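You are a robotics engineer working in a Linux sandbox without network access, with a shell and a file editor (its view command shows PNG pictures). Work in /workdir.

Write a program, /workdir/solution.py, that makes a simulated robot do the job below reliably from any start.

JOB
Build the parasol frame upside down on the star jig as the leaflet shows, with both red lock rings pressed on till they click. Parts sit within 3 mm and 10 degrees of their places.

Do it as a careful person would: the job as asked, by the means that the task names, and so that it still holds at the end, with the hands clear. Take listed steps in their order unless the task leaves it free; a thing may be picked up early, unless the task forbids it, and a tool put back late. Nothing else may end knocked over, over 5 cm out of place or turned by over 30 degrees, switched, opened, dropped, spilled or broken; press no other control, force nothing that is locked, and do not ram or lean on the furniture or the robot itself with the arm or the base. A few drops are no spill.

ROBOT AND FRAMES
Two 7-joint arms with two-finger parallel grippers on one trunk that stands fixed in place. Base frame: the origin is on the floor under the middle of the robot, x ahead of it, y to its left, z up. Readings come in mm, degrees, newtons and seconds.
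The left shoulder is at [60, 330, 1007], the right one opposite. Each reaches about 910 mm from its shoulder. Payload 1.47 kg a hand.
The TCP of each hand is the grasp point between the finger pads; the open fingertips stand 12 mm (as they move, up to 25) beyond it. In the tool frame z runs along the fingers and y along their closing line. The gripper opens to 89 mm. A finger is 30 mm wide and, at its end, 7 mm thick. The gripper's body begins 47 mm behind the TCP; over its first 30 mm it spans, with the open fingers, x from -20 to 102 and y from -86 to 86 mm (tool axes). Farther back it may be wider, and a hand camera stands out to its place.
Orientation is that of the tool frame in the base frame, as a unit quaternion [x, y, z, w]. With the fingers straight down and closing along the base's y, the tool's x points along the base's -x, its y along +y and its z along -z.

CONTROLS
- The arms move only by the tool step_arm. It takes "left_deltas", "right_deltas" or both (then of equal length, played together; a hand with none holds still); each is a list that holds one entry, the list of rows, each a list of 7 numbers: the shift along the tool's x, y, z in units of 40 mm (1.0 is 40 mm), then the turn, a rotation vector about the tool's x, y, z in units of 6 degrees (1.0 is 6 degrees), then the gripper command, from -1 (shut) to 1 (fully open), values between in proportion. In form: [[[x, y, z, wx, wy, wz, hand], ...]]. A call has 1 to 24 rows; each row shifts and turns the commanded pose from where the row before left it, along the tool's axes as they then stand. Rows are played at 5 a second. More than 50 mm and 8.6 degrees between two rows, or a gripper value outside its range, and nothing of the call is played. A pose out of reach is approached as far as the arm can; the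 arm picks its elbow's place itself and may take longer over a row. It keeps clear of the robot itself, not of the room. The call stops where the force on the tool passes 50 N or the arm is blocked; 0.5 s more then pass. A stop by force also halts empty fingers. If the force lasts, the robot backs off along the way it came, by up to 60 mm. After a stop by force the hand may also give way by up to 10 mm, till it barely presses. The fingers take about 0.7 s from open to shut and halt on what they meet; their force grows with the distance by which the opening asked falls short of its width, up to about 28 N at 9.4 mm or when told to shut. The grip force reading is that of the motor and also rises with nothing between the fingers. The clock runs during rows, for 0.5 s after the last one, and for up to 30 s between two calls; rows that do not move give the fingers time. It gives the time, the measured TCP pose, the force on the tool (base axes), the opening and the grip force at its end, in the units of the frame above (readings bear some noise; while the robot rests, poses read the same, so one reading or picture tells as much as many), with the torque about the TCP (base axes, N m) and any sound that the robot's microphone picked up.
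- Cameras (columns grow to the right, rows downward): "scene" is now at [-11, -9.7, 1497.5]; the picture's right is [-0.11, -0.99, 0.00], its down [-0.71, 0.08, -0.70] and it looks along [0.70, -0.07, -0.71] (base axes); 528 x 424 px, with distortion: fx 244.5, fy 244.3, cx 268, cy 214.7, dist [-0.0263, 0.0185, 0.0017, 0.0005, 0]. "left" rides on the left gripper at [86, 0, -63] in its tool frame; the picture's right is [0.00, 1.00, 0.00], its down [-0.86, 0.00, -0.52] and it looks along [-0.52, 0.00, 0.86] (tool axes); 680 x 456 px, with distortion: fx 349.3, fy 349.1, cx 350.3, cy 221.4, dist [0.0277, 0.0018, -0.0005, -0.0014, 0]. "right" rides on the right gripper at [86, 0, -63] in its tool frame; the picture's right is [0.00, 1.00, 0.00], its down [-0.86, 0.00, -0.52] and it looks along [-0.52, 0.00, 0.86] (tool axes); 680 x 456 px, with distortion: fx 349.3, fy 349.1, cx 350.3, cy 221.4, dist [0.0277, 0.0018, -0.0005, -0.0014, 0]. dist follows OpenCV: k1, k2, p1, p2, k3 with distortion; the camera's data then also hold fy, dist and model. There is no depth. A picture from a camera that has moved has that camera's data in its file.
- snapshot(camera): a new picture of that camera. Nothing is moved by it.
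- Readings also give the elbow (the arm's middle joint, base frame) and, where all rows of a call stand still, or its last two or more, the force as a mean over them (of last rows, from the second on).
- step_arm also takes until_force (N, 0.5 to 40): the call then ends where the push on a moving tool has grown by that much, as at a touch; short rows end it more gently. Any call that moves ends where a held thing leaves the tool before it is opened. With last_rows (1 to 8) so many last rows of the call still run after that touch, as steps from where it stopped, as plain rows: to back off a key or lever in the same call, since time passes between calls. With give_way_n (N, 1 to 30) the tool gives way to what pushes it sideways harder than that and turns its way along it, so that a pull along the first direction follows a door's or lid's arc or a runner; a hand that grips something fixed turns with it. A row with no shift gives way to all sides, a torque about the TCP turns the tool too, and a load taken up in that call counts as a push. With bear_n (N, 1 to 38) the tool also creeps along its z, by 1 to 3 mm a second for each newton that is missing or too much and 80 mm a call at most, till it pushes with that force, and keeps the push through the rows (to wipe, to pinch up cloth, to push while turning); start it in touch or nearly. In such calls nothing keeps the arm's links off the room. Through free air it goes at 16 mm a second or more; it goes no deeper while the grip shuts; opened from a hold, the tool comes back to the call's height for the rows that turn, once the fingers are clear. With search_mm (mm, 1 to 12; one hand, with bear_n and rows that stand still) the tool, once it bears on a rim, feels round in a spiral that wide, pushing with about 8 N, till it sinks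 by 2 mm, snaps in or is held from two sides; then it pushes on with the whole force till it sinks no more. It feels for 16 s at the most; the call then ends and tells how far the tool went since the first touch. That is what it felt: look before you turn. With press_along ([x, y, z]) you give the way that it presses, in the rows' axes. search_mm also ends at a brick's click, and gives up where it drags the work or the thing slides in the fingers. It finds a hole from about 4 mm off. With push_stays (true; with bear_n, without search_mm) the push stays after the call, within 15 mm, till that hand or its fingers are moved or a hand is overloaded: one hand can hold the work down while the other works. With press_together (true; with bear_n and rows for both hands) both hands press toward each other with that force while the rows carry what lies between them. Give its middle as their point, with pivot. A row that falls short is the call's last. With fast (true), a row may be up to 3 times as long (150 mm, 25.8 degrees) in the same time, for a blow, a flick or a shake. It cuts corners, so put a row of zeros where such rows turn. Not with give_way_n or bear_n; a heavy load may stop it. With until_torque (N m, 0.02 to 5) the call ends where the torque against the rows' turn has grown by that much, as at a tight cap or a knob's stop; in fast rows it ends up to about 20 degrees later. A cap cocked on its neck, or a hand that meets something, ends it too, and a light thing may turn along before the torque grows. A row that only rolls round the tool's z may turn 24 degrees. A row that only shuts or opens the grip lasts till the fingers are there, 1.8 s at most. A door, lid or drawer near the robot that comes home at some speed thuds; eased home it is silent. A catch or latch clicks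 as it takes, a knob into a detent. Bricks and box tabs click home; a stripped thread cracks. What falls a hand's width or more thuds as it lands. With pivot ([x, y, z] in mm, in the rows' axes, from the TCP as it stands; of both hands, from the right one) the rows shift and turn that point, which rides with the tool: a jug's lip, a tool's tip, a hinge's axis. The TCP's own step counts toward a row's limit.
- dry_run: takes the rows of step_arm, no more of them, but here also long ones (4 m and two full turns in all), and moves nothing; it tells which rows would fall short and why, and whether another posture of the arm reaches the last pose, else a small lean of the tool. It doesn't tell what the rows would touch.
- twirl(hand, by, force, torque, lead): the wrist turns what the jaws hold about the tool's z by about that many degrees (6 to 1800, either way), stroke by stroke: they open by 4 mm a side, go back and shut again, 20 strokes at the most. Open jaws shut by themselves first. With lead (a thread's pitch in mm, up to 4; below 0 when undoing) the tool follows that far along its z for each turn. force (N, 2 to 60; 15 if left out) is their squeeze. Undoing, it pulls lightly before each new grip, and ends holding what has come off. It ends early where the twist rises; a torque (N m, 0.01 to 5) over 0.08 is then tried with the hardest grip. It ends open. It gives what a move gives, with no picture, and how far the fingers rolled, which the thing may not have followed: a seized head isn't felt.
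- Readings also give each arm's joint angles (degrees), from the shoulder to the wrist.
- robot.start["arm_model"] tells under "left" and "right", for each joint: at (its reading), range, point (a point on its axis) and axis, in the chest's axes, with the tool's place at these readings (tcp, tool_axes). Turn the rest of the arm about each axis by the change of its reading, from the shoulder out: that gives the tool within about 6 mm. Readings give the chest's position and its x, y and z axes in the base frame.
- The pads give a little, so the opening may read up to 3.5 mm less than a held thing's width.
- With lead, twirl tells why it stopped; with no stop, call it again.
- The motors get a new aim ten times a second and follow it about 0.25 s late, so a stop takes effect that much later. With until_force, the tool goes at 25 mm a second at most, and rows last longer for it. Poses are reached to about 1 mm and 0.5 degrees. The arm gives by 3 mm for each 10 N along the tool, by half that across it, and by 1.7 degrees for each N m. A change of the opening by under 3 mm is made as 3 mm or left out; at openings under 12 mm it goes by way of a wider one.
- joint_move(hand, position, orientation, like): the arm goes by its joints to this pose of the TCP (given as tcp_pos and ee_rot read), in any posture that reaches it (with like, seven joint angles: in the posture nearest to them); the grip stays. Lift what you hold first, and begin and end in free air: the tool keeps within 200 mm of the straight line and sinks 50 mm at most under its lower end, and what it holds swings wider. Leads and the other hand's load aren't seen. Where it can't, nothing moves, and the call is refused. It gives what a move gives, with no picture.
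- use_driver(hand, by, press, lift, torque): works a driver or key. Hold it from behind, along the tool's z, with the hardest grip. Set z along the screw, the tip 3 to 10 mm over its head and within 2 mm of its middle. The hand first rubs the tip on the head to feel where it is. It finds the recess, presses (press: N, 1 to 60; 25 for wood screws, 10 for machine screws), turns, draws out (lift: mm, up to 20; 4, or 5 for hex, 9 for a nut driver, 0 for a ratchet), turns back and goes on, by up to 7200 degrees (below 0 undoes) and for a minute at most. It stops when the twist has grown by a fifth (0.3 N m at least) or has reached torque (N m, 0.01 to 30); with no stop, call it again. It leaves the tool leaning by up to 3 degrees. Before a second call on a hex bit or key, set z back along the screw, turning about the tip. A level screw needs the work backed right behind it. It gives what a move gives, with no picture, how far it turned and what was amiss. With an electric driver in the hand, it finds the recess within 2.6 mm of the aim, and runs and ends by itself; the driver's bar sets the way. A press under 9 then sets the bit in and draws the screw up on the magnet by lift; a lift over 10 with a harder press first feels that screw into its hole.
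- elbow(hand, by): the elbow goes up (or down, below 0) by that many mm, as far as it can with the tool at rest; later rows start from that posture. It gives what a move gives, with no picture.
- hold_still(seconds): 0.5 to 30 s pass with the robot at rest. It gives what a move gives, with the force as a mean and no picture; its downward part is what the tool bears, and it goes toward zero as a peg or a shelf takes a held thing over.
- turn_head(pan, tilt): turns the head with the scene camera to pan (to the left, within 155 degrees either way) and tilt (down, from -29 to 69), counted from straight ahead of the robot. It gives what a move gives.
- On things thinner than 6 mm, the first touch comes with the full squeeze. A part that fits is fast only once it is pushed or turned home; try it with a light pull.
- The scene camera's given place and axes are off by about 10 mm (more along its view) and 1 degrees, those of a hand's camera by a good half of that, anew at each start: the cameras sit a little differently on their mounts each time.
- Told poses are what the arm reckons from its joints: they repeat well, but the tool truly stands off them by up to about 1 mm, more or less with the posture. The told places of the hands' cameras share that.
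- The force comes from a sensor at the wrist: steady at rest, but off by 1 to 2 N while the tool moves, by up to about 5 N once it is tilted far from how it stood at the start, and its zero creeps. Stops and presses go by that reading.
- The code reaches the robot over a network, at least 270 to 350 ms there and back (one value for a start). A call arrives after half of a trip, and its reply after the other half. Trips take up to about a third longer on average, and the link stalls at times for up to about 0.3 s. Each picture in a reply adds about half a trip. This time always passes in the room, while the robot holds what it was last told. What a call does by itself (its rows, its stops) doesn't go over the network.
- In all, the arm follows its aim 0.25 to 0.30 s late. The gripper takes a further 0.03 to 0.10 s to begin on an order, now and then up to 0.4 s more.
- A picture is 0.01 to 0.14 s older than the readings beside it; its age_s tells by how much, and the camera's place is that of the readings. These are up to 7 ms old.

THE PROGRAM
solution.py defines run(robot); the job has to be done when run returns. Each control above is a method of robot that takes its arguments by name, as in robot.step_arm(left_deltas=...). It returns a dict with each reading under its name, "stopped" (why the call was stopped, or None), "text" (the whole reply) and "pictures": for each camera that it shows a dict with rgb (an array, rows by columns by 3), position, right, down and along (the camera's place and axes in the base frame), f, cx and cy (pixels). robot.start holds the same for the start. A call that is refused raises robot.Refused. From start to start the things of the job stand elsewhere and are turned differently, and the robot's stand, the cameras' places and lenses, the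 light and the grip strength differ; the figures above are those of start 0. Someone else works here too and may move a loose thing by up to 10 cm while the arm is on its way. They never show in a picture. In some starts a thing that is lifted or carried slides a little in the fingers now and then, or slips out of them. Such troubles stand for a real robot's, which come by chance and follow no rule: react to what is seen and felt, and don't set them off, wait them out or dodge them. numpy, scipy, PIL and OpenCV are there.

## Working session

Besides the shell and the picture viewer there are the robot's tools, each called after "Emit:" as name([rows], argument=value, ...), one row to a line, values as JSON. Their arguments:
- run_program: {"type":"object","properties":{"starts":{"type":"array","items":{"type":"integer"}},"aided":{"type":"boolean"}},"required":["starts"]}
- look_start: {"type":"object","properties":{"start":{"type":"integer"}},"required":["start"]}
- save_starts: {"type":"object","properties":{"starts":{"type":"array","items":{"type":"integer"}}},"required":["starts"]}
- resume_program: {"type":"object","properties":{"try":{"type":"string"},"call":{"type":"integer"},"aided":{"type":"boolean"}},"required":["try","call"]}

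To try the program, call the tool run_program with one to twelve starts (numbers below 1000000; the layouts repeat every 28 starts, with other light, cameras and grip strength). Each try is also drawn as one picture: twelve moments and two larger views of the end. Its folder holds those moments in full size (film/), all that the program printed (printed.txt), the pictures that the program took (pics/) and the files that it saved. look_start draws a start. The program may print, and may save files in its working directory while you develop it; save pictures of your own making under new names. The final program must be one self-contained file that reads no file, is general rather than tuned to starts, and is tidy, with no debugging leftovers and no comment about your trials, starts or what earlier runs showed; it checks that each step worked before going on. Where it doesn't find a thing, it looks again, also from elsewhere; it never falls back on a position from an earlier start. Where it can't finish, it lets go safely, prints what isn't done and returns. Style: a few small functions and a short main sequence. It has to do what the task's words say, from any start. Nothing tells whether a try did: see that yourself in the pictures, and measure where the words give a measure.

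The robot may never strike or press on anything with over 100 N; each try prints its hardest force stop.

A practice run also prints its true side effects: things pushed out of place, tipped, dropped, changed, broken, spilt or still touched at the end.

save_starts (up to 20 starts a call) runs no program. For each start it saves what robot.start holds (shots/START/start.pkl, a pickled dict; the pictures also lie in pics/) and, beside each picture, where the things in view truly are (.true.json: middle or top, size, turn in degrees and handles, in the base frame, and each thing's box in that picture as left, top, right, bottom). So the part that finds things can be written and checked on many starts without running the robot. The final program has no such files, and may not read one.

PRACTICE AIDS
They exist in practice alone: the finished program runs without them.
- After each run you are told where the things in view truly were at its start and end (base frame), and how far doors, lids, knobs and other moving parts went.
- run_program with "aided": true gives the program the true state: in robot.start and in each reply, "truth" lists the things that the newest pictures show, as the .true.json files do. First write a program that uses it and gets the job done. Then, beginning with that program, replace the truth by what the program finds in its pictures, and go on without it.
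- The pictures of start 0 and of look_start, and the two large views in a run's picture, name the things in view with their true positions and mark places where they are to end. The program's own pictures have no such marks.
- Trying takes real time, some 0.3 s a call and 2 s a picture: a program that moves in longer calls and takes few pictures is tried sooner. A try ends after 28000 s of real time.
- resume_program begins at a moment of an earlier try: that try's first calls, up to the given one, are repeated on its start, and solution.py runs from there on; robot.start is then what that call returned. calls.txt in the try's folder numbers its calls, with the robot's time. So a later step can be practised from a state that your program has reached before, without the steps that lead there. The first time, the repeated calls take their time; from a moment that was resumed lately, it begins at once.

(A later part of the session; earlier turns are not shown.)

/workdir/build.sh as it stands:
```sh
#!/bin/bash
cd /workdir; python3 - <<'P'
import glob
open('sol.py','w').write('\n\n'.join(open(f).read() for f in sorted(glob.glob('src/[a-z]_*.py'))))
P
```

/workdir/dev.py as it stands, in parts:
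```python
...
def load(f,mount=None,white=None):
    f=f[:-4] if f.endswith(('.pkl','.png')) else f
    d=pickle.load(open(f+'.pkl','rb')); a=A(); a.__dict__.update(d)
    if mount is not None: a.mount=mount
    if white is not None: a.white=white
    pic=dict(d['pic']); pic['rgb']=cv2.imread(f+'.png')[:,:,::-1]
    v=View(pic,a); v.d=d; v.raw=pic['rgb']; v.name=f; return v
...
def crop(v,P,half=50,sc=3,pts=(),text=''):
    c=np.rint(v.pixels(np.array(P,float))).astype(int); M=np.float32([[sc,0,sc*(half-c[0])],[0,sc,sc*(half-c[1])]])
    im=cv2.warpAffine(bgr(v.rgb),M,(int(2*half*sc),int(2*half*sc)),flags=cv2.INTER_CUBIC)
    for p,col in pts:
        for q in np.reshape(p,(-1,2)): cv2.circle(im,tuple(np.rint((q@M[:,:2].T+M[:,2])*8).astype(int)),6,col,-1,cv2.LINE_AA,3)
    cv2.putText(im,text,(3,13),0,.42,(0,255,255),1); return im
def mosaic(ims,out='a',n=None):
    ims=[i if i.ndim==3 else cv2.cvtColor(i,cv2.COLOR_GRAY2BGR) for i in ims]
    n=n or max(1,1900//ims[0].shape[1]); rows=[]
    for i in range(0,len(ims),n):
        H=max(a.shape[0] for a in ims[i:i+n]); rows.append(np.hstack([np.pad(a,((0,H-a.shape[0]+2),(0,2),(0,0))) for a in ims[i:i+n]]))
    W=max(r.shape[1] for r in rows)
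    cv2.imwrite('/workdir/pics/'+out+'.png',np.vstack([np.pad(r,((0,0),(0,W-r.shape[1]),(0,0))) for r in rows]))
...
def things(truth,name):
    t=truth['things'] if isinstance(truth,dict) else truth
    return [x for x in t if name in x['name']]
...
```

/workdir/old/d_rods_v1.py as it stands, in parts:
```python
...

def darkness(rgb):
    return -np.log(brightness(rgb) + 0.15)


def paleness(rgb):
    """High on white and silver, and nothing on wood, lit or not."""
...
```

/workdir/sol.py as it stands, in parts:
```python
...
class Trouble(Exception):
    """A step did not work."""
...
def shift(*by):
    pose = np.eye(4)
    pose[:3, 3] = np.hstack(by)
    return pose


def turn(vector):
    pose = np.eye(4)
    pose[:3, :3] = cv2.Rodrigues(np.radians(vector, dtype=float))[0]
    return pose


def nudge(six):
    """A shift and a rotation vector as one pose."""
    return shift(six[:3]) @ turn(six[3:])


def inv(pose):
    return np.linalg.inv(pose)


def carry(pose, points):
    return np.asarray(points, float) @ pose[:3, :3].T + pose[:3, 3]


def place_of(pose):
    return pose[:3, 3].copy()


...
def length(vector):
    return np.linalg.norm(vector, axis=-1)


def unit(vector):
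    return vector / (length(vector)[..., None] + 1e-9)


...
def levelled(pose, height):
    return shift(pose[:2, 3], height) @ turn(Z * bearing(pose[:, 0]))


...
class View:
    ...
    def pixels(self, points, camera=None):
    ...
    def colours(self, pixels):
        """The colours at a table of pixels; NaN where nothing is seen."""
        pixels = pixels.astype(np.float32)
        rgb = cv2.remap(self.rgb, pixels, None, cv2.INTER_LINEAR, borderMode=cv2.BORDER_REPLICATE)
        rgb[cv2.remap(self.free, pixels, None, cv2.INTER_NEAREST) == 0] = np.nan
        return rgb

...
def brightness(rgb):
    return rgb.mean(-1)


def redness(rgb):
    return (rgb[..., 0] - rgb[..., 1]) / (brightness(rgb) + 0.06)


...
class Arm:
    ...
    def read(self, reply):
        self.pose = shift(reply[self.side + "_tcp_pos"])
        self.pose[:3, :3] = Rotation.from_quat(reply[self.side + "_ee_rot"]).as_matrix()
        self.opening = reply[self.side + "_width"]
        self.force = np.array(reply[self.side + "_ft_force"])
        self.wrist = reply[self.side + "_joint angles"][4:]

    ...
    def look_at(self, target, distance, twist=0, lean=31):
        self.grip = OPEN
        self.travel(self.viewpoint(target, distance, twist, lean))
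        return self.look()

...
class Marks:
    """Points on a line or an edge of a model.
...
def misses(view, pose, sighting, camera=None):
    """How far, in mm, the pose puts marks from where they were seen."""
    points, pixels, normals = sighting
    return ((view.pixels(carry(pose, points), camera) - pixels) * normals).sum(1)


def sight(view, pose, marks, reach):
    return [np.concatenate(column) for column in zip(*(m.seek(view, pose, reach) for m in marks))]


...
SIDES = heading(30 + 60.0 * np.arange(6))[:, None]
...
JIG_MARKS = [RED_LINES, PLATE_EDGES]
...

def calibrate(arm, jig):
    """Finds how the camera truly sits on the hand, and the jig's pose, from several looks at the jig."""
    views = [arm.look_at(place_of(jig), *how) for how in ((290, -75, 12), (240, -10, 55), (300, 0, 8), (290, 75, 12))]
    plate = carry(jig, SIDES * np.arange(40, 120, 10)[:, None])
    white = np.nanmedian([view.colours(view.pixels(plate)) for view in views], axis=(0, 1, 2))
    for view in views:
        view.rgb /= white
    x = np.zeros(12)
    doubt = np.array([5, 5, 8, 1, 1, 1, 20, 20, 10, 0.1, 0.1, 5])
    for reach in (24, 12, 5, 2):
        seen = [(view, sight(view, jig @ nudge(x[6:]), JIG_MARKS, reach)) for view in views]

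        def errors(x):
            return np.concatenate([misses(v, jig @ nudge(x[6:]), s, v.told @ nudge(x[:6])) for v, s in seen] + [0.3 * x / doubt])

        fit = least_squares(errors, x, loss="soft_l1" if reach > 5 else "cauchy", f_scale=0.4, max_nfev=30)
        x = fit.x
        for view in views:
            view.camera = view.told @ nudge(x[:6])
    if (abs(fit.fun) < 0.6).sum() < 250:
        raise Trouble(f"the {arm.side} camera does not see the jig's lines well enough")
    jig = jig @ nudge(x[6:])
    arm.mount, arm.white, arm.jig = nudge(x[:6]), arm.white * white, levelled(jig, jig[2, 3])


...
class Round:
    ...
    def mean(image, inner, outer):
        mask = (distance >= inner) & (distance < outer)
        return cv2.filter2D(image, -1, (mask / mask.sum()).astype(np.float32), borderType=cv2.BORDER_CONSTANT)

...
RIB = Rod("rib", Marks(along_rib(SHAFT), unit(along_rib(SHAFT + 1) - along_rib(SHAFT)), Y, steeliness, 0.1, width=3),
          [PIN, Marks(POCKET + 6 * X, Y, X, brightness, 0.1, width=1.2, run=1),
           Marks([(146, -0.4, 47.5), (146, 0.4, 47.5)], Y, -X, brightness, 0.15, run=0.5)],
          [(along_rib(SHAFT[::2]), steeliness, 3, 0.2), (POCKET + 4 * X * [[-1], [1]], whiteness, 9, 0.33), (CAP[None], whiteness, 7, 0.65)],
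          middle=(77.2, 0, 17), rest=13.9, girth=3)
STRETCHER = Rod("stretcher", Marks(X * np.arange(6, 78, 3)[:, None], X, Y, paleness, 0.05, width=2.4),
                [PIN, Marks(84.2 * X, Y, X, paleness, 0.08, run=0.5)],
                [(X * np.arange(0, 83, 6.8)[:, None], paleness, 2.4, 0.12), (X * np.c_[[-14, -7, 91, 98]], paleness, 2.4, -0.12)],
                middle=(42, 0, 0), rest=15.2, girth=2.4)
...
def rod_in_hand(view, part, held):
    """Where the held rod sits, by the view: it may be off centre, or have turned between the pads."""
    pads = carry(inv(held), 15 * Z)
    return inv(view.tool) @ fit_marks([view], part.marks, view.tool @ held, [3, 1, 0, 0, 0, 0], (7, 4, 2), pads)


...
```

View /workdir/pics/a.png

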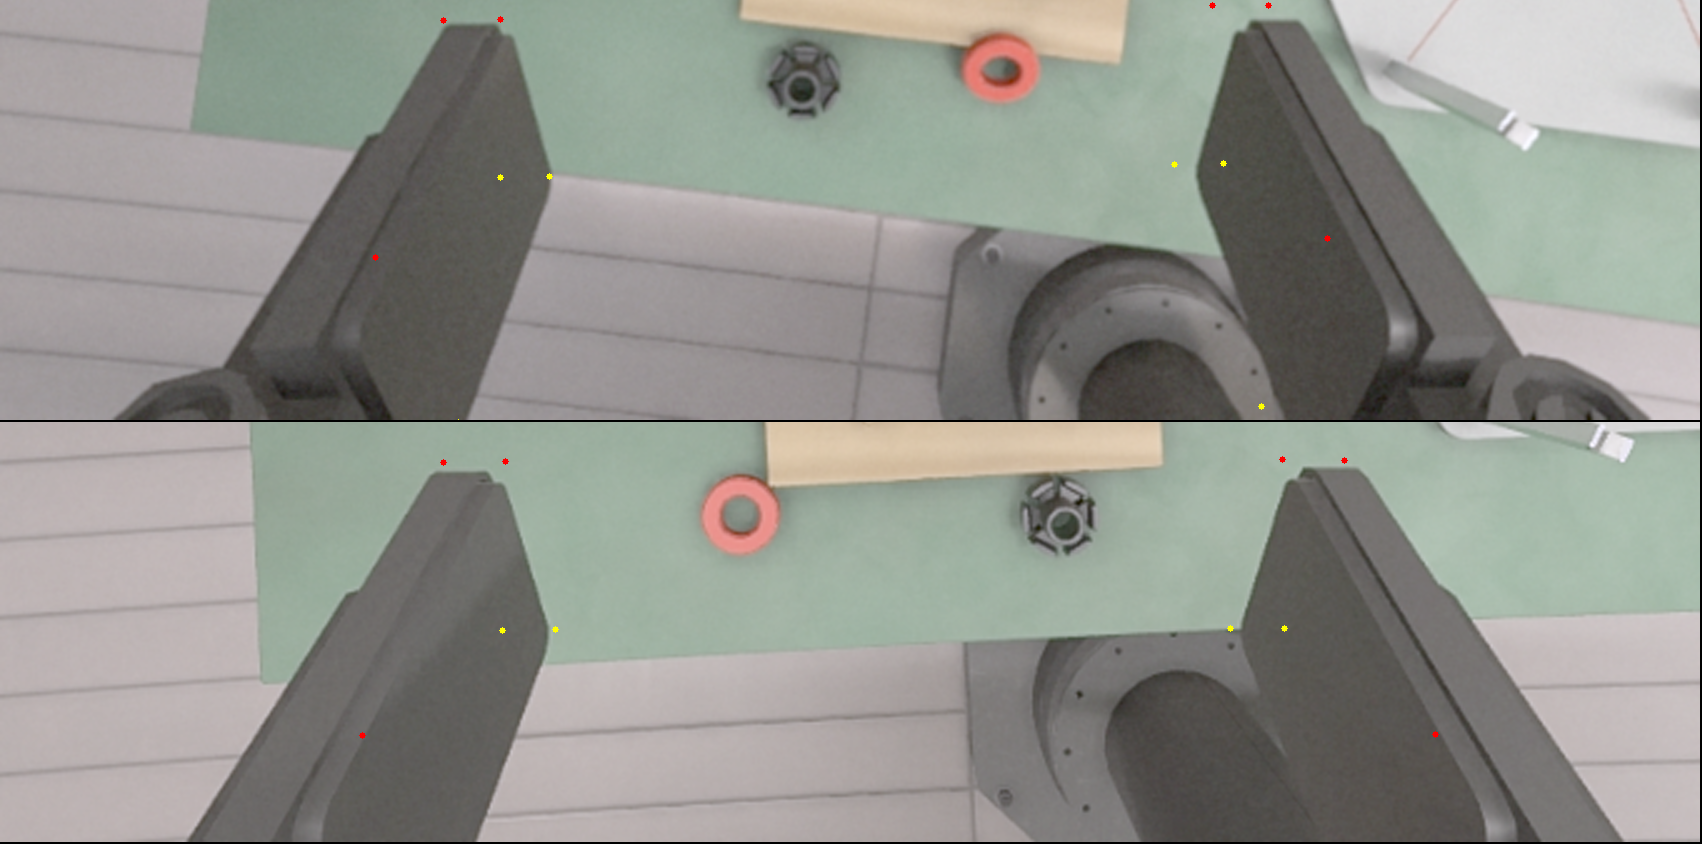

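```bash
cd /workdir && cat > t_fing.py <<'E'
from dev import *
import copy
from multiprocessing import Pool
def edges(s):
    m=np.array([1,s,1.])
    return {'A':(np.array([(15,y,11.5) for y in(47,48.5,50)])*m,Y,Z),
    'B':(np.array([(x,44.4,11.5) for x in(-10,-5,0,5,10)])*m,X,Z),
    'C':(np.array([(-15,44.4,z) for z in(6,1,-4,-9,-14)])*m,Z,-X),
    'D':(np.array([(15,51.4,z) for z in(8,4,0)])*m,Z,s*Y)}
def jigfit(views,jig):
    x=np.zeros(12); doubt=np.array([5,5,8,1,1,1,20,20,10,.1,.1,5])
    for reach in (24,12,5,2):
        seen=[(v,sight(v,jig@nudge(x[6:]),JIG_MARKS,reach)) for v in views]
        f=least_squares(lambda x:np.concatenate([misses(v,jig@nudge(x[6:]),s,v.told@nudge(x[:6])) for v,s in seen]+[.3*x/doubt]),x,loss="soft_l1" if reach>5 else "cauchy",f_scale=.4,max_nfev=30); x=f.x
        for v in views: v.camera=v.told@nudge(x[:6])
    return x,(abs(f.fun)<.6).sum()
def sets():
    out=[]
    for r in sorted(glob.glob('runs/01[012]_*')+glob.glob('runs/02[14]_*'))+sorted(glob.glob('runs/02[5-9]_*')):
        ds=[(f,pickle.load(open(f,'rb'))) for f in sorted(glob.glob(r+'/v*.pkl'))]
        for side in('left','right'):
            fs=[f for f,d in ds if d['tag']=='cal' and d['side']==side][:4]
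            later=[d for f,d in ds if d['side']==side and d['tag'] not in('cal','over')]
            if len(fs)==4 and later and (r.split('start')[1],side) not in [o[0] for o in out]: out.append(((r.split('start')[1],side),fs,later[0]['white']))
    return out
def prep(fs,white):
    V=[load(f,np.eye(4),white) for f in fs]; j=things(V[0].d['truth'],'jig')[0]
    jig=shift(j['centre'][:2],745.8)@turn(Z*j['yaw']); return V,jig
def one(a):
    key,fs,white=a; V,jig=prep(fs,white)
    x,n=max((jigfit([copy.copy(v) for v in V],jig@turn(Z*o)) for o in(0,30)),key=lambda r:r[1]); o={}
    for s in(-1,1):
        for k,(p,al,ac) in edges(s).items():
            e=[]
            for v in V:
                v.free[:]=1; v.camera=v.told@nudge(x[:6]); m=Marks(p,al,ac,lambda c:-brightness(c),.1)
                si=sight(v,v.tool,[m],5); row=np.full(len(p),np.nan); row[[np.argmin(length(p-q)) for q in si[0]]]=-misses(v,v.tool,si); e.append(row)
            o[k,s]=np.nanmedian(e,0)
    return key,x,n,o
if __name__=='__main__':
    with Pool(2) as p: res=p.map(one,sets())
    pickle.dump(res,open('/tmp/fing.pkl','wb'))
    for key,x,n,o in res: print(key,n,x[:6].round(1),np.array([np.nanmean(o[k,s]) for k in'ABCD' for s in(-1,1)]).round(1))
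    for k in 'ABCD':
        a=np.array([[o[k,s] for s in(-1,1)] for *_,o in res]); print(k,np.nanmean(a,0).round(2).tolist(),np.nanstd(a.mean(1),0))
E
python3 t_fing.py 2>&1 | grep -v Warn
```

```text
  o[k,s]=np.nanmedian(e,0)
  o[k,s]=np.nanmedian(e,0)
('23', 'left') 735 [ 6.1  4.1 -6.1 -0.3  0.1 -0.1] [-1.2 -1.  -1.  -1.  -0.4 -0.7  0.9  1. ]
('23', 'right') 748 [-5.9 -0.8  8.5 -0.1  0.   0.7] [-1.2 -1.3 -1.  -1.7 -0.4 -0.7  0.8  1.2]
('27', 'left') 689 [ 1.3 -0.2 -8.7 -0.2  0.1  0.7] [-1.  -2.2 -0.1 -3.   0.6 -1.9 -0.   2.4]
('27', 'right') 744 [-0.6 -1.9 -4.5 -0.3  0.3 -0.2] [-1.1 -0.9 -0.2 -1.7  0.5 -1.5  0.2  1.8]
('10', 'left') 737 [ 3.3 -2.6 -7.5 -0.5 -0.2 -0.4] [-0.1  0.1  0.3 -1.6  0.5 -2.1  0.3  2.4]
('10', 'right') 732 [ 2.8 -1.7  9.8 -0.1 -0.1  0.4] [-1.  -1.1 -1.1 -1.6 -0.4 -0.8  1.   1.3]
('13', 'left') 745 [ 1.5  6.3  4.5 -0.1  0.3  0. ] [-0.3 -0.4 -0.6 -1.  -0.4 -1.   1.   1.8]
('13', 'right') 766 [-3.4 -2.1 -2.7  0.5 -0.4 -0.5] [-0.7 -0.7 -0.3 -1.8  0.1 -1.4  0.5  1.9]
('15', 'left') 753 [-3.9 -3.8 -2.1 -0.3 -0.2  0.2] [-1.4 -1.4 -1.3 -1.  -0.5 -0.3  0.8  0.8]
('15', 'right') 731 [-10.9   3.3  14.2  -0.5  -0.3  -0.2] [-0.9 -1.  -1.5 -1.  -1.3 -0.   1.6  0.9]
('16', 'left') 745 [-1.8 -1.8  1.7 -0.1 -0.3 -0.4] [-0.7 -0.8 -0.4 -1.2  0.  -0.8  0.6  1.2]
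('16', 'right') 739 [ 1.5 -5.7 -1.5 -0.1  0.2 -0.3] [-1.1 -1.  -0.8 -1.5  0.1 -1.   0.7  1.5]
('18', 'left') 757 [ 1.3 -5.4  1.8  0.2  0.2  0.3] [-0.9 -0.8 -0.5 -1.5 -0.3 -1.   1.   1.6]
('18', 'right') 736 [ 5.8 -5.1  6.3 -0.1  0.7  0.6] [-0.7 -0.6 -0.9 -1.2 -0.6 -0.9  1.3  1.3]
('19', 'left') 758 [ 2.8 -7.6  1.2 -0.1 -0.  -0.4] [-1.7 -1.4 -1.1 -2.2  0.2 -1.   0.6  1.9]
('19', 'right') 698 [ 1.4  0.9 -6.7 -0.  -0.8  0.5] [-0.2 -0.7  0.2 -1.7  0.2 -1.3  0.5  1.7]
('2', 'left') 769 [ 0.3 -2.1 -6.7 -0.1  0.1  0.4] [-0.7 -0.7 -1.2 -0.9 -0.6 -0.3  1.1  1. ]
('2', 'right') 760 [ 3.4  3.6  3.2  0.2  0.5 -0.4] [-0.4 -0.7 -0.9 -0.9 -0.7 -0.6  1.4  1.1]
('24', 'left') 754 [-1.9 -1.5 -0.6 -0.1 -0.   0.1] [-0.9 -0.7 -1.2 -0.7 -0.9 -0.3  1.3  0.9]
('24', 'right') 757 [ -4.3  -2.7 -13.2  -0.3  -0.1   0.1] [-0.7 -0.8 -1.  -0.7 -0.6 -0.1  1.2  0.7]
('6', 'left') 683 [-4.2  4.1  7.5  0.2  0.1  0.1] [-0.7 -1.3 -0.5 -2.2 -0.1 -1.   0.8  1.7]
('8', 'left') 736 [-1.5 -2.2 -1.  -0.1  0.2 -0.3] [-0.7 -0.5  0.1 -1.6  0.5 -1.7  0.   2.1]
('8', 'right') 763 [-0.9  2.4  3.6 -0.8  0.6 -0.2] [-0.6 -0.7 -0.4 -1.5 -0.2 -1.1  0.9  1.7]
('0', 'left') 740 [ 2.2 -0.3  0.2 -0.3  0.7  0.3] [-0.7 -0.7 -0.7 -0.8 -0.4 -0.4  1.   1. ]
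('25', 'left') 741 [-2.2 -1.3  0.2  0.  -0.2  0.2] [-1.2 -1.1 -1.  -1.  -0.4 -0.8  0.8  1. ]
('6', 'right') 718 [-3.6  1.1  5.5 -0.3  0.1 -0.4] [-0.9 -0.8 -0.8 -1.4 -0.6 -1.   0.9  1.3]
('5', 'left') 722 [-1.2  0.1 -3.2 -0.   0.9 -0.7] [ 0.6  1.3 -1.4  1.8 -1.9  0.5  2.2  0.6]
('9', 'left') 733 [-8.9  1.6  1.3 -1.1 -0.3 -0.3] [-1.1 -0.9 -0.9 -0.9 -0.5 -0.7  1.   1.2]
A [[-0.81, -0.79, -0.8], [-0.9, -0.79, -0.77]] [0.51 0.48 0.48]
B [[-0.74, -0.74, -0.73, -0.71, -0.69], [-1.3, -1.27, -1.27, -1.24, -1.24]] [0.31 0.35 0.33 0.33 0.35]
C [[-0.32, -0.31, -0.31, -0.32, -0.29], [-0.84, -0.82, -0.87, -0.92, -0.92]] [0.13 0.12 0.13 0.15 0.13]
D [[0.82, 0.88, 0.89], [1.3, 1.41, 1.43]] [0.15 0.18 0.17]
```

```bash
cd /workdir && cat > /tmp/v.py <<'E'
from t_fing import *
key,fs,white=sets()[-3]; V,jig=prep(fs,white); v=V[0]
for k,want in zip('ABCD',(-.8,-1.0,-.58,1.1)):
    p,al,ac=edges(1)[k]
    at,a,c=(v.pixels(carry(v.tool,p+d)) for d in(0,al,ac)); n=unit(a-at)[:,::-1]*[1,-1]
    g=abs(((c-at)*n).sum(1))/(v.focus[0]/length(carry(v.tool,p)-place_of(v.camera))); print(k,g,want/g)
E
python3 /tmp/v.py
```

```text
A [0.8 0.8 0.8] [-1.01 -1.   -0.99]
B [0.66 0.65 0.65 0.64 0.64] [-1.53 -1.54 -1.54 -1.55 -1.56]
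C [0.48 0.49 0.5  0.52 0.53] [-1.2  -1.18 -1.15 -1.12 -1.09]
D [1.   1.01 1.03] [1.1  1.09 1.07]
```

```bash
cd /workdir && python3 - <<'E'
s=open('src/a_base.py').read()
a=s.index("def calibrate(")
s=s[:a]+'''def finger_edges(side):
    """The outline of an open finger, in the tool's frame."""
    edges = (([(15, y, 10.5) for y in (47, 48.5, 50)], Y, Z), ([(x, 44.4, 10) for x in range(-10, 11, 5)], X, Z),
             ([(-13.85, 44.4, z) for z in range(-14, 7, 5)], Z, -X), ([(15, 52.5, z) for z in (0, 4, 8)], Z, side * Y))
    return [Marks(np.multiply(points, [1, side, 1]), along, across, darkness, 0.1) for points, along, across in edges]


def fit_mount(views, jig):
    """How the camera sits on the hand and how the jig lies, so that the jig and the fingers are where the views show them."""
    def errors(x):
        return np.concatenate([misses(view, pose, sighting, view.told @ nudge(x[:6])) for view, *sightings in seen
                               for pose, sighting in zip((jig @ nudge(x[6:]), view.tool), sightings)] + [0.3 * x / doubt])

    x, doubt = np.zeros(12), np.array([5, 5, 8, 1, 1, 1, 20, 20, 10, 0.1, 0.1, 5])
    for reach in (24, 12, 5, 2):
        seen = [(view, sight(view, jig @ nudge(x[6:]), JIG_MARKS, reach),
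                 sight(view, view.tool, finger_edges(-1) + finger_edges(1), min(reach, 8))) for view in views]
        fit = least_squares(errors, x, loss="soft_l1" if reach > 5 else "cauchy", f_scale=0.4, max_nfev=30)
        x = fit.x
        for view in views:
            view.camera = view.told @ nudge(x[:6])
    if (abs(fit.fun) < 0.6).sum() < 350:
        raise Trouble("the jig's lines are not seen well enough")
    log('cal', x[:6], (abs(fit.fun) < 0.6).sum(), place_of(jig @ nudge(x[6:])))
    return nudge(x[:6]), jig @ nudge(x[6:])


def calibrate(arm, jig):
    """Finds how the camera truly sits on the hand, its white, and the jig's pose, from several looks at the jig."""
    views = [arm.look_at(place_of(jig), *how) for how in ((290, -75, 12), (240, -10, 55), (300, 0, 8), (290, 75, 12))]
    plate = carry(jig, SIDES * np.arange(40, 120, 10)[:, None])
    white = np.nanmedian([view.colours(view.pixels(plate)) for view in views], axis=(0, 1, 2))
    for view in views:
        view.rgb /= white
        view.free[:] = 1
    arm.mount, jig = fit_mount(views, jig)
    arm.white, arm.jig = arm.white * white, levelled(jig, jig[2, 3])
'''
s=s.replace('''def redness(''','''def darkness(rgb):
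    return -brightness(rgb)


def redness(''')
open('src/a_base.py','w').write(s)
E
./build.sh; cat > t_cal.py <<'E'
from t_fing import *
import sol
def one(a):
    key,fs,white=a; V,jig=prep(fs,white); L=[]; sol.log=lambda *a:L.append(a)
    x,n,o=max(((*jigfit([copy.copy(v) for v in V],jig@turn(Z*o)),o) for o in(0,30)),key=lambda r:r[1]); jig=jig@turn(Z*o)
    for v in V: v.free[:]=1
    m,J=fit_mount(V,shift(5,-6,-1)@jig@turn(Z*1.5)); J0=jig@nudge(x[6:])
    run=os.path.dirname(fs[0]); ys=[]
    for f in sorted(glob.glob(run+'/v*.pkl')):
        d=pickle.load(open(f,'rb'))
        if d['tag'].startswith(('inhand rib','inhand str')) and d['side']==key[1] and d.get('extra'):
            part=RIB if 'rib' in d['tag'] else STRETCHER; h=d['extra']['held']
            ys.append([(inv(h)@rod_in_hand(load(f,mm),part,h))[1,3] for mm in(nudge(x[:6]),m)])
    return key,L[0][2],six(m)-x[:6],place_of(J0-jig),place_of(J-jig),np.array(ys[:4]).T
with Pool(2) as p: res=p.map(one,sets())
for r in res: print(*r[:2],*[a.round(1).tolist() for a in r[2:]])
print(np.std([r[3] for r in res],0),np.std([r[4] for r in res],0),np.mean([r[4] for r in res],0))
E
python3 t_cal.py
```

```text
('23', 'left') 858 [-0.1, -0.2, 0.1, -0.0, 0.0, 0.0] [-1.1, -1.2, 0.5] [-1.1, -1.2, 0.5] []
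('23', 'right') 870 [-0.2, -0.3, 0.1, -0.0, 0.0, -0.0] [-0.0, -0.5, 0.8] [0.0, -0.5, 0.8] []
('27', 'left') 770 [-2.9, -0.4, 0.9, 0.0, 0.5, -0.7] [-0.5, 1.0, 1.2] [-0.3, 0.9, 0.1] []
('27', 'right') 843 [-1.1, -0.2, -0.0, -0.0, 0.2, 0.0] [-0.5, -0.4, -1.0] [-0.6, -0.4, -1.0] []
('10', 'left') 797 [-1.9, 0.5, -0.2, 0.1, 0.3, -0.2] [1.0, -0.9, 0.9] [0.9, -0.9, 1.0] []
('10', 'right') 855 [-0.3, -0.1, 0.1, -0.0, 0.0, -0.0] [0.2, 0.1, 0.2] [0.2, 0.1, 0.2] []
('13', 'left') 867 [-0.3, 0.4, -0.1, 0.1, 0.0, 0.0] [0.2, -0.4, 0.1] [0.2, -0.3, 0.1] []
('13', 'right') 885 [-0.8, 0.1, 0.0, 0.0, 0.1, -0.0] [0.7, -0.9, 0.7] [0.7, -0.9, 0.7] []
('15', 'left') 851 [0.2, -0.4, 0.0, -0.1, -0.0, 0.0] [-0.1, 0.6, 0.8] [-0.1, 0.6, 0.8] []
('15', 'right') 845 [0.9, -0.1, 0.1, 0.0, -0.2, 0.1] [-0.3, 0.5, 0.6] [-0.3, 0.5, 0.5] []
('16', 'left') 846 [-0.4, -0.1, -0.2, -0.0, 0.1, -0.0] [-0.2, 0.4, -0.4] [-0.2, 0.4, -0.2] []
('16', 'right') 871 [-0.6, -0.2, 0.1, -0.0, 0.1, -0.0] [-0.0, 0.4, 0.8] [-0.0, 0.5, 0.8] []
('18', 'left') 843 [-0.3, 0.1, -0.0, 0.0, 0.1, -0.0] [0.5, 0.1, 0.8] [0.5, 0.1, 0.8] []
('18', 'right') 841 [-0.1, 0.2, -0.0, 0.0, 0.0, -0.0] [0.1, 0.2, 0.3] [0.1, 0.2, 0.3] []
('19', 'left') 852 [-0.7, -0.4, 0.1, -0.1, 0.1, -0.0] [-0.6, 0.8, 0.5] [-0.6, 0.8, 0.4] []
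('19', 'right') 797 [-1.5, 0.2, -0.1, 0.0, 0.3, -0.3] [1.1, -0.3, 0.5] [1.0, -0.3, 0.6] []
('2', 'left') 892 [0.1, 0.0, 0.0, 0.0, -0.0, 0.0] [-0.1, 0.3, 0.2] [-0.1, 0.3, 0.2] []
('2', 'right') 891 [-0.1, 0.2, -0.0, 0.0, 0.0, -0.1] [-0.4, 0.8, 0.5] [-0.4, 0.8, 0.5] []
('24', 'left') 868 [0.3, 0.0, -0.0, 0.0, -0.1, 0.0] [0.3, 0.3, 0.2] [0.3, 0.3, 0.2] []
('24', 'right') 879 [0.3, -0.1, -0.0, -0.0, -0.1, -0.0] [-0.2, 0.6, -0.1] [-0.2, 0.6, -0.1] []
('6', 'left') 759 [-1.1, -0.1, 0.2, 0.0, 0.2, -0.3] [-1.1, 0.6, -1.2] [-1.1, 0.6, -1.4] []
('8', 'left') 833 [-1.0, 0.0, -0.1, -0.0, 0.2, 0.0] [-0.9, -0.9, -0.1] [-0.9, -0.9, 0.0] []
('8', 'right') 891 [-0.6, 0.1, 0.0, 0.0, 0.1, -0.0] [-0.0, -0.1, 0.5] [-0.1, -0.1, 0.5] []
('0', 'left') 847 [-0.1, -0.0, -0.1, -0.0, 0.0, -0.0] [-0.3, 0.3, -0.1] [-0.3, 0.3, 0.0] []
('25', 'left') 853 [-0.0, -0.2, 0.1, -0.0, 0.0, 0.1] [-0.6, 1.0, -0.2] [-0.6, 1.0, -0.2] [[0.5, 0.4, 1.0, 1.2], [0.5, 0.5, 1.1, 1.2]]
('6', 'right') 833 [-0.1, -0.0, 0.0, -0.0, 0.0, 0.0] [0.1, 0.1, 0.4] [0.0, 0.1, 0.4] [[-0.4, -0.2, -0.5, -0.7], [-0.3, -0.1, -0.4, -0.7]]
('5', 'left') 747 [0.6, 0.5, 0.0, 0.1, -0.1, -0.1] [1.1, -1.0, -1.2] [1.1, -1.0, -1.3] [[1.0, 1.2, 1.0, 1.6], [0.6, 0.7, 0.5, 1.2]]
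('9', 'left') 852 [0.1, -0.1, 0.0, -0.0, -0.0, 0.1] [0.3, 1.1, 0.5] [0.4, 1.1, 0.5] [[-0.2, 0.0], [-0.3, 0.0]]
[0.58 0.65 0.59] [0.56 0.64 0.59] [-0.05  0.11  0.2 ]
```

```bash
cd /workdir && cat > /tmp/v.py <<'E'
from dev import *
V=views('runs/024_start10'); ims=[]
for v in V[-9:]:
    print(v.name[-8:],v.d['tag'],[(t['name'][-6:],t['centre'],t['yaw'],t.get('tilt')) for n in('notch','runner','ring') for t in things(v.d['truth'],n)])
for v in [v for v in V if v.d['tag'] in('after ring','after runner')]:
    ims.append(crop(v,carry(v.d['jig'],Z*45),half=75,sc=4,text=v.d['tag']))
mosaic(ims,'a',3)
E
python3 /tmp/v.py | sed 's/\.0//g'; tail -22 runs/024_start10/log.txt | cut -c1-200
```

```text
t10/v079 inhand stretcher 5 [(' notch', [665, -65, 770], 28, 0), ('runner', [665, -65, 826], 150, 0), ('k ring', [665, -65, 775], -180, 0)]
t10/v080 after stretcher 5 [(' notch', [665, -65, 770], 28, 0), ('runner', [665, -65, 826], 148, 1), ('k ring', [665, -65, 775], -179, 0)]
t10/v081 find ring [(' notch', [665, -65, 770], 28, 0), ('runner', [665, -65, 826], 148, 1), ('k ring', [665, -65, 775], -179, 0)]
t10/v082 find ring [(' notch', [665, -65, 770], 28, 0), ('runner', [665, -65, 826], 148, 1), ('k ring', [665, -65, 775], -179, 0)]
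t10/v083 find ring [(' notch', [665, -65, 770], 28, 0), ('runner', [665, -65, 826], 148, 1), ('k ring', [665, -65, 775], -179, 0)]
t10/v084 pre ring [(' notch', [665, -65, 770], 28, 0), ('runner', [665, -65, 826], 148, 1), ('k ring', [665, -65, 775], -179, 0)]
t10/v085 inhand ring [(' notch', [665, -65, 770], 28, 0), ('runner', [665, -65, 826], 148, 1), ('k ring', [665, -65, 775], -179, 0)]
t10/v086 inhand ring [(' notch', [665, -65, 770], 28, 0), ('runner', [665, -65, 826], 148, 1), ('k ring', [665, -65, 775], -179, 0)]
t10/v087 after ring [(' notch', [666, -65, 770], 21, 0), ('runner', [665, -65, 826], 147, 0), ('k ring', [666, -65, 775], 174, 0)]
#428 step_arm right n=4  t=907.8 [655.0, -66.1, 890.3] F [0.7, -0.2, -0.2] w 32.8 gf 26.7 j [-13, 44, 58, 116, 52, -42, -67]  
#429 step_arm right n=15 {'until_force': 6} t=911.7 [655.7, -67.4, 848.3] F [-1.5, -1.3, 4.6] w 32.8 gf 27.3 j [-12, 52, 56, 116, 44, -47, -64]  
thread 0 [ -17.18    0.53   25.6  -160.56    0.36  -81.11]
#430 step_arm right n=5  t=913.5 [655.8, -67.4, 848.1] F [-3.6, -3.4, 8.9] w 32.8 gf 26.9 j [-12, 52, 56, 116, 43, -47, -64]  
#431 step_arm right n=5  t=915.4 [655.8, -67.4, 847.9] F [-4.3, -3.2, 13.2] w 32.8 gf 27.3 j [-12, 52, 56, 116, 42, -48, -63]  
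#432 step_arm right n=5  t=917.2 [656.0, -67.1, 846.7] F [-4.7, -4.0, 15.5] w 32.8 gf 26.3 j [-12, 52, 56, 116, 42, -48, -63]  
#433 step_arm right n=5  t=919.1 [657.1, -66.7, 844.3] F [-3.9, -4.0, 16.8] w 32.8 gf 26.9 j [-12, 53, 56, 116, 41, -48, -62]  
#434 step_arm right n=5  t=921.0 [657.1, -66.6, 844.0] F [-5.7, -4.7, 20.5] w 32.8 gf 26.1 j [-12, 53, 56, 116, 41, -48, -62]  
#435 step_arm right n=5  t=922.8 [658.4, -66.2, 841.1] F [-3.3, -3.5, 20.7] w 32.8 gf 26.3 j [-12, 54, 55, 116, 40, -49, -62]  
#436 step_arm right n=5  t=924.7 [658.5, -66.4, 840.2] F [-5.2, -4.3, 24.6] w 32.8 gf 26.8 j [-12, 54, 55, 116, 39, -49, -62]  
#437 step_arm right n=5  t=926.5 [659.2, -65.8, 836.7] F [-4.7, -3.1, 23.8] w 32.8 gf 27.1 j [-12, 55, 55, 116, 39, -49, -62]  
#438 step_arm right n=5  t=928.4 [659.3, -65.8, 836.5] F [-5.6, -4.5, 27.1] w 32.8 gf 26.9 j [-12, 56, 56, 115, 39, -50, -63]  
#439 step_arm right n=5  t=930.2 [658.9, -65.9, 835.7] F [-7.4, -6.2, 31.2] w 32.8 gf 26.7 j [-12, 56, 56, 116, 38, -50, -62]  
#440 step_arm right n=9  t=932.9 [658.9, -65.9, 836.0] F [2.1, -0.7, 3.7] w 32.8 gf 27.0 j [-12, 54, 55, 115, 41, -48, -63]  
snap False
#441 step_arm right n=2  t=934.8 [659.0, -66.0, 836.0] F [0.3, -0.2, -0.1] w 42.8 gf 0.1 j [-12, 54, 55, 115, 41, -48, -63]  
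#442 step_arm right n=5  t=936.6 [657.2, -66.6, 863.6] F [0.0, 0.0, -0.1] w 42.8 gf 0.1 j [-12, 48, 56, 116, 47, -44, -65]  
#443 step_arm right n=9  t=939.3 [592.5, -95.5, 922.8] F [0.4, -0.1, -0.3] w 88.8 gf 0.1 j [-28, 28, 69, 131, 59, -32, -67]  
#444 look v087 right after ring
on_post [-0.08  0.48 73.63 -0.    0.    4.07] 0.22222617
RES ring True False [([666.0, -65.0, 775.0], 174.0, 0, [771.0, 779.0])]
#445 step_arm right n=15  t=944.0 [399.9, -499.9, 1019.3] F [0.1, 0.0, -0.1] w 88.8 gf 0.1 j [-50, -20, 20, 127, 7, 72, -33]  
```

View /workdir/pics/a.png

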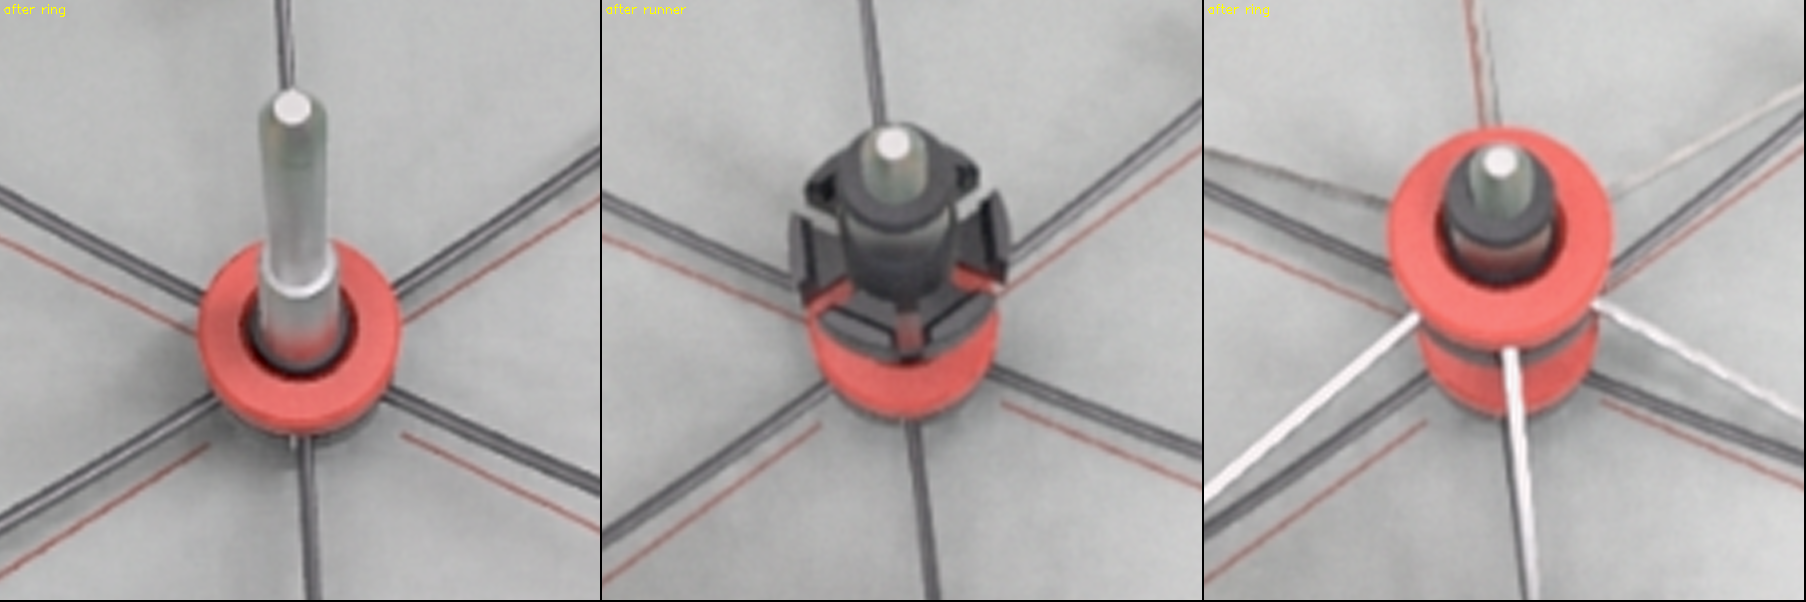

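```bash
cd /workdir && for r in 024_start10 021_start6; do grep -B8 -E '^snap' runs/$r/log.txt | cut -c1-100 | grep -v until | awk -v r=$r '{print}' | sed 's/step_arm //; s/ w .*//' | head -22; done; grep -ho "\['.*" runs/0[12]*/log.txt | sort | uniq -c | sort -rn | head -5 | cut -c1-250; cat t_plan.py
```

```text
thread 4.6894760059201825 [ -17.65    0.97   26.79 -106.63   89.17  -50.77]
#224 left n=5  t=482.1 [658.7, -59.1, 802.9] F [-1.1, 0.6, 5.0]
#225 left n=5  t=484.0 [658.7, -59.1, 802.7] F [-1.9, 1.0, 8.3]
#226 left n=5  t=485.8 [658.6, -59.1, 802.6] F [-3.3, 2.3, 12.0]
#227 left n=5  t=487.7 [658.8, -59.0, 802.7] F [-5.8, 4.2, 17.4]
#228 left n=5  t=489.6 [658.8, -59.2, 801.6] F [-6.0, 4.1, 18.7]
#229 left n=7  t=491.8 [658.7, -58.9, 801.8] F [-0.2, -0.7, 2.7]
snap True
--
#433 right n=5  t=919.1 [657.1, -66.7, 844.3] F [-3.9, -4.0, 16.8]
#434 right n=5  t=921.0 [657.1, -66.6, 844.0] F [-5.7, -4.7, 20.5]
#435 right n=5  t=922.8 [658.4, -66.2, 841.1] F [-3.3, -3.5, 20.7]
#436 right n=5  t=924.7 [658.5, -66.4, 840.2] F [-5.2, -4.3, 24.6]
#437 right n=5  t=926.5 [659.2, -65.8, 836.7] F [-4.7, -3.1, 23.8]
#438 right n=5  t=928.4 [659.3, -65.8, 836.5] F [-5.6, -4.5, 27.1]
#439 right n=5  t=930.2 [658.9, -65.9, 835.7] F [-7.4, -6.2, 31.2]
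#440 right n=9  t=932.9 [658.9, -65.9, 836.0] F [2.1, -0.7, 3.7]
snap False
#223 left n=5  t=480.9 [506.4, -10.6, 800.4] F [-0.5, -0.5, 3.6]
#224 left n=5  t=482.9 [506.5, -10.5, 800.3] F [-2.4, 1.1, 8.9]
#225 left n=5  t=484.8 [506.6, -10.5, 800.1] F [-4.2, 2.7, 14.0]
#226 left n=5  t=486.6 [507.0, -10.7, 799.0] F [-4.8, 3.5, 16.5]
#227 left n=5  t=488.5 [507.2, -10.8, 796.1] F [-4.4, 3.5, 17.1]
#228 left n=6  t=490.6 [506.9, -10.8, 796.8] F [1.8, -0.7, -1.1]
snap True
--
#445 right n=5  t=946.8 [505.9, -16.2, 853.2] F [-0.4, -0.7, -1.4]
#446 right n=5  t=948.7 [506.3, -16.1, 851.0] F [0.1, -0.4, 0.6]
#447 right n=5  t=950.6 [506.2, -16.2, 850.6] F [0.2, -1.0, 5.4]
#448 right n=5  t=952.5 [506.6, -15.9, 849.9] F [-1.4, -1.8, 10.7]
#449 right n=5  t=954.4 [506.6, -16.3, 849.2] F [-3.3, -3.1, 16.4]
#450 right n=5  t=956.3 [506.6, -16.8, 846.8] F [-2.4, -3.4, 17.8]
#451 right n=6  t=958.4 [506.6, -16.6, 847.0] F [1.3, -1.0, 2.9]
snap True
from dev import *
HAND_BOXES=np.array([[(-22,-52,-77),(102,52,-47)],[(-30,-52,-160),(30,52,-77)],[(-56,-17,-115),(-33,17,-78)],[(-15,-20,-47),(15,20,24.4)]])
def clearance(pose,points):
    p=carry(inv(pose),points)[:,None]
    return length(np.maximum(HAND_BOXES[:,0]-p,p-HAND_BOXES[:,1]).clip(0)).min()
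class Rb: start={s+k:v for s in('left','right') for k,v in {'_tcp_pos':[0,0,0],'_ee_rot':[0,1,0,0],'_width':0,'_ft_force':[0,0,0],'_joint angles':[0]*7}.items()}
L,R=Arm(Rb,'left'),Arm(Rb,'right')
for s in range(28):
    T=json.load(open(f'shots/{s}/pics/000_scene.true.json')); T=T['things'] if isinstance(T,dict) else T
    j=[t for t in T if 'jig' in t['name']][0]
    jig=shift(j['centre'][:2],745.8)@turn(Z*j['yaw'])
    post=carry(jig,Z*np.arange(108,60,-8)[:,None])
    out=[]
    for arm,name in ((L,'rib'),(R,'stretcher')):
        rest=shift(j['centre'][0]+(-66 if name=='rib' else -20),j['centre'][1]+(285 if name=='rib' else -330),760)
        o=[]
        for k in range(6):
            best=None
            if name=='rib': opts=itertools.product(range(-15,21,5),(0,6,12,18,24),(0,-5,5))
            else: opts=itertools.product(range(20,51,5),(0,),(0,-5,5,-10,10))
            for p,b,r in opts:
                if name=='rib': tool=shift(77.2,0,17)@hand(0,p)@shift(11,0,-21.5); seat=jig@turn(Z*60*k)@shift(11,0,19)
                else: tool=shift(38,0,-8)@hand(0,p)@shift(-CORNER); seat=jig@turn(Z*60*k)@shift(11,0,66.5)@turn(Y*23)
                place=seat@turn(Y*-b)@turn(X*r)@tool
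                st=max(arm.strain(rest@tool),arm.strain(shift(Z*70)@rest@tool),arm.strain(place),arm.strain(shift(Z*20)@place)); c=clearance(place,post)-4
                cost=100*(st>0.95)+100*(c<4)+st**2+b/10+abs(r)/4+abs(p-(0 if name=='rib' else 35))/40
                if best is None or cost<best[0]: best=(cost,p,b,r,st,c)
            o.append(('!' if best[0]>99 else '')+'%d/%d/%d'%best[1:4]+('(%.2f)'%best[4] if best[4]>.8 else ''))
        out.append(' '.join(o))
    print(s,j['centre'][:2],' | '.join(out))
```

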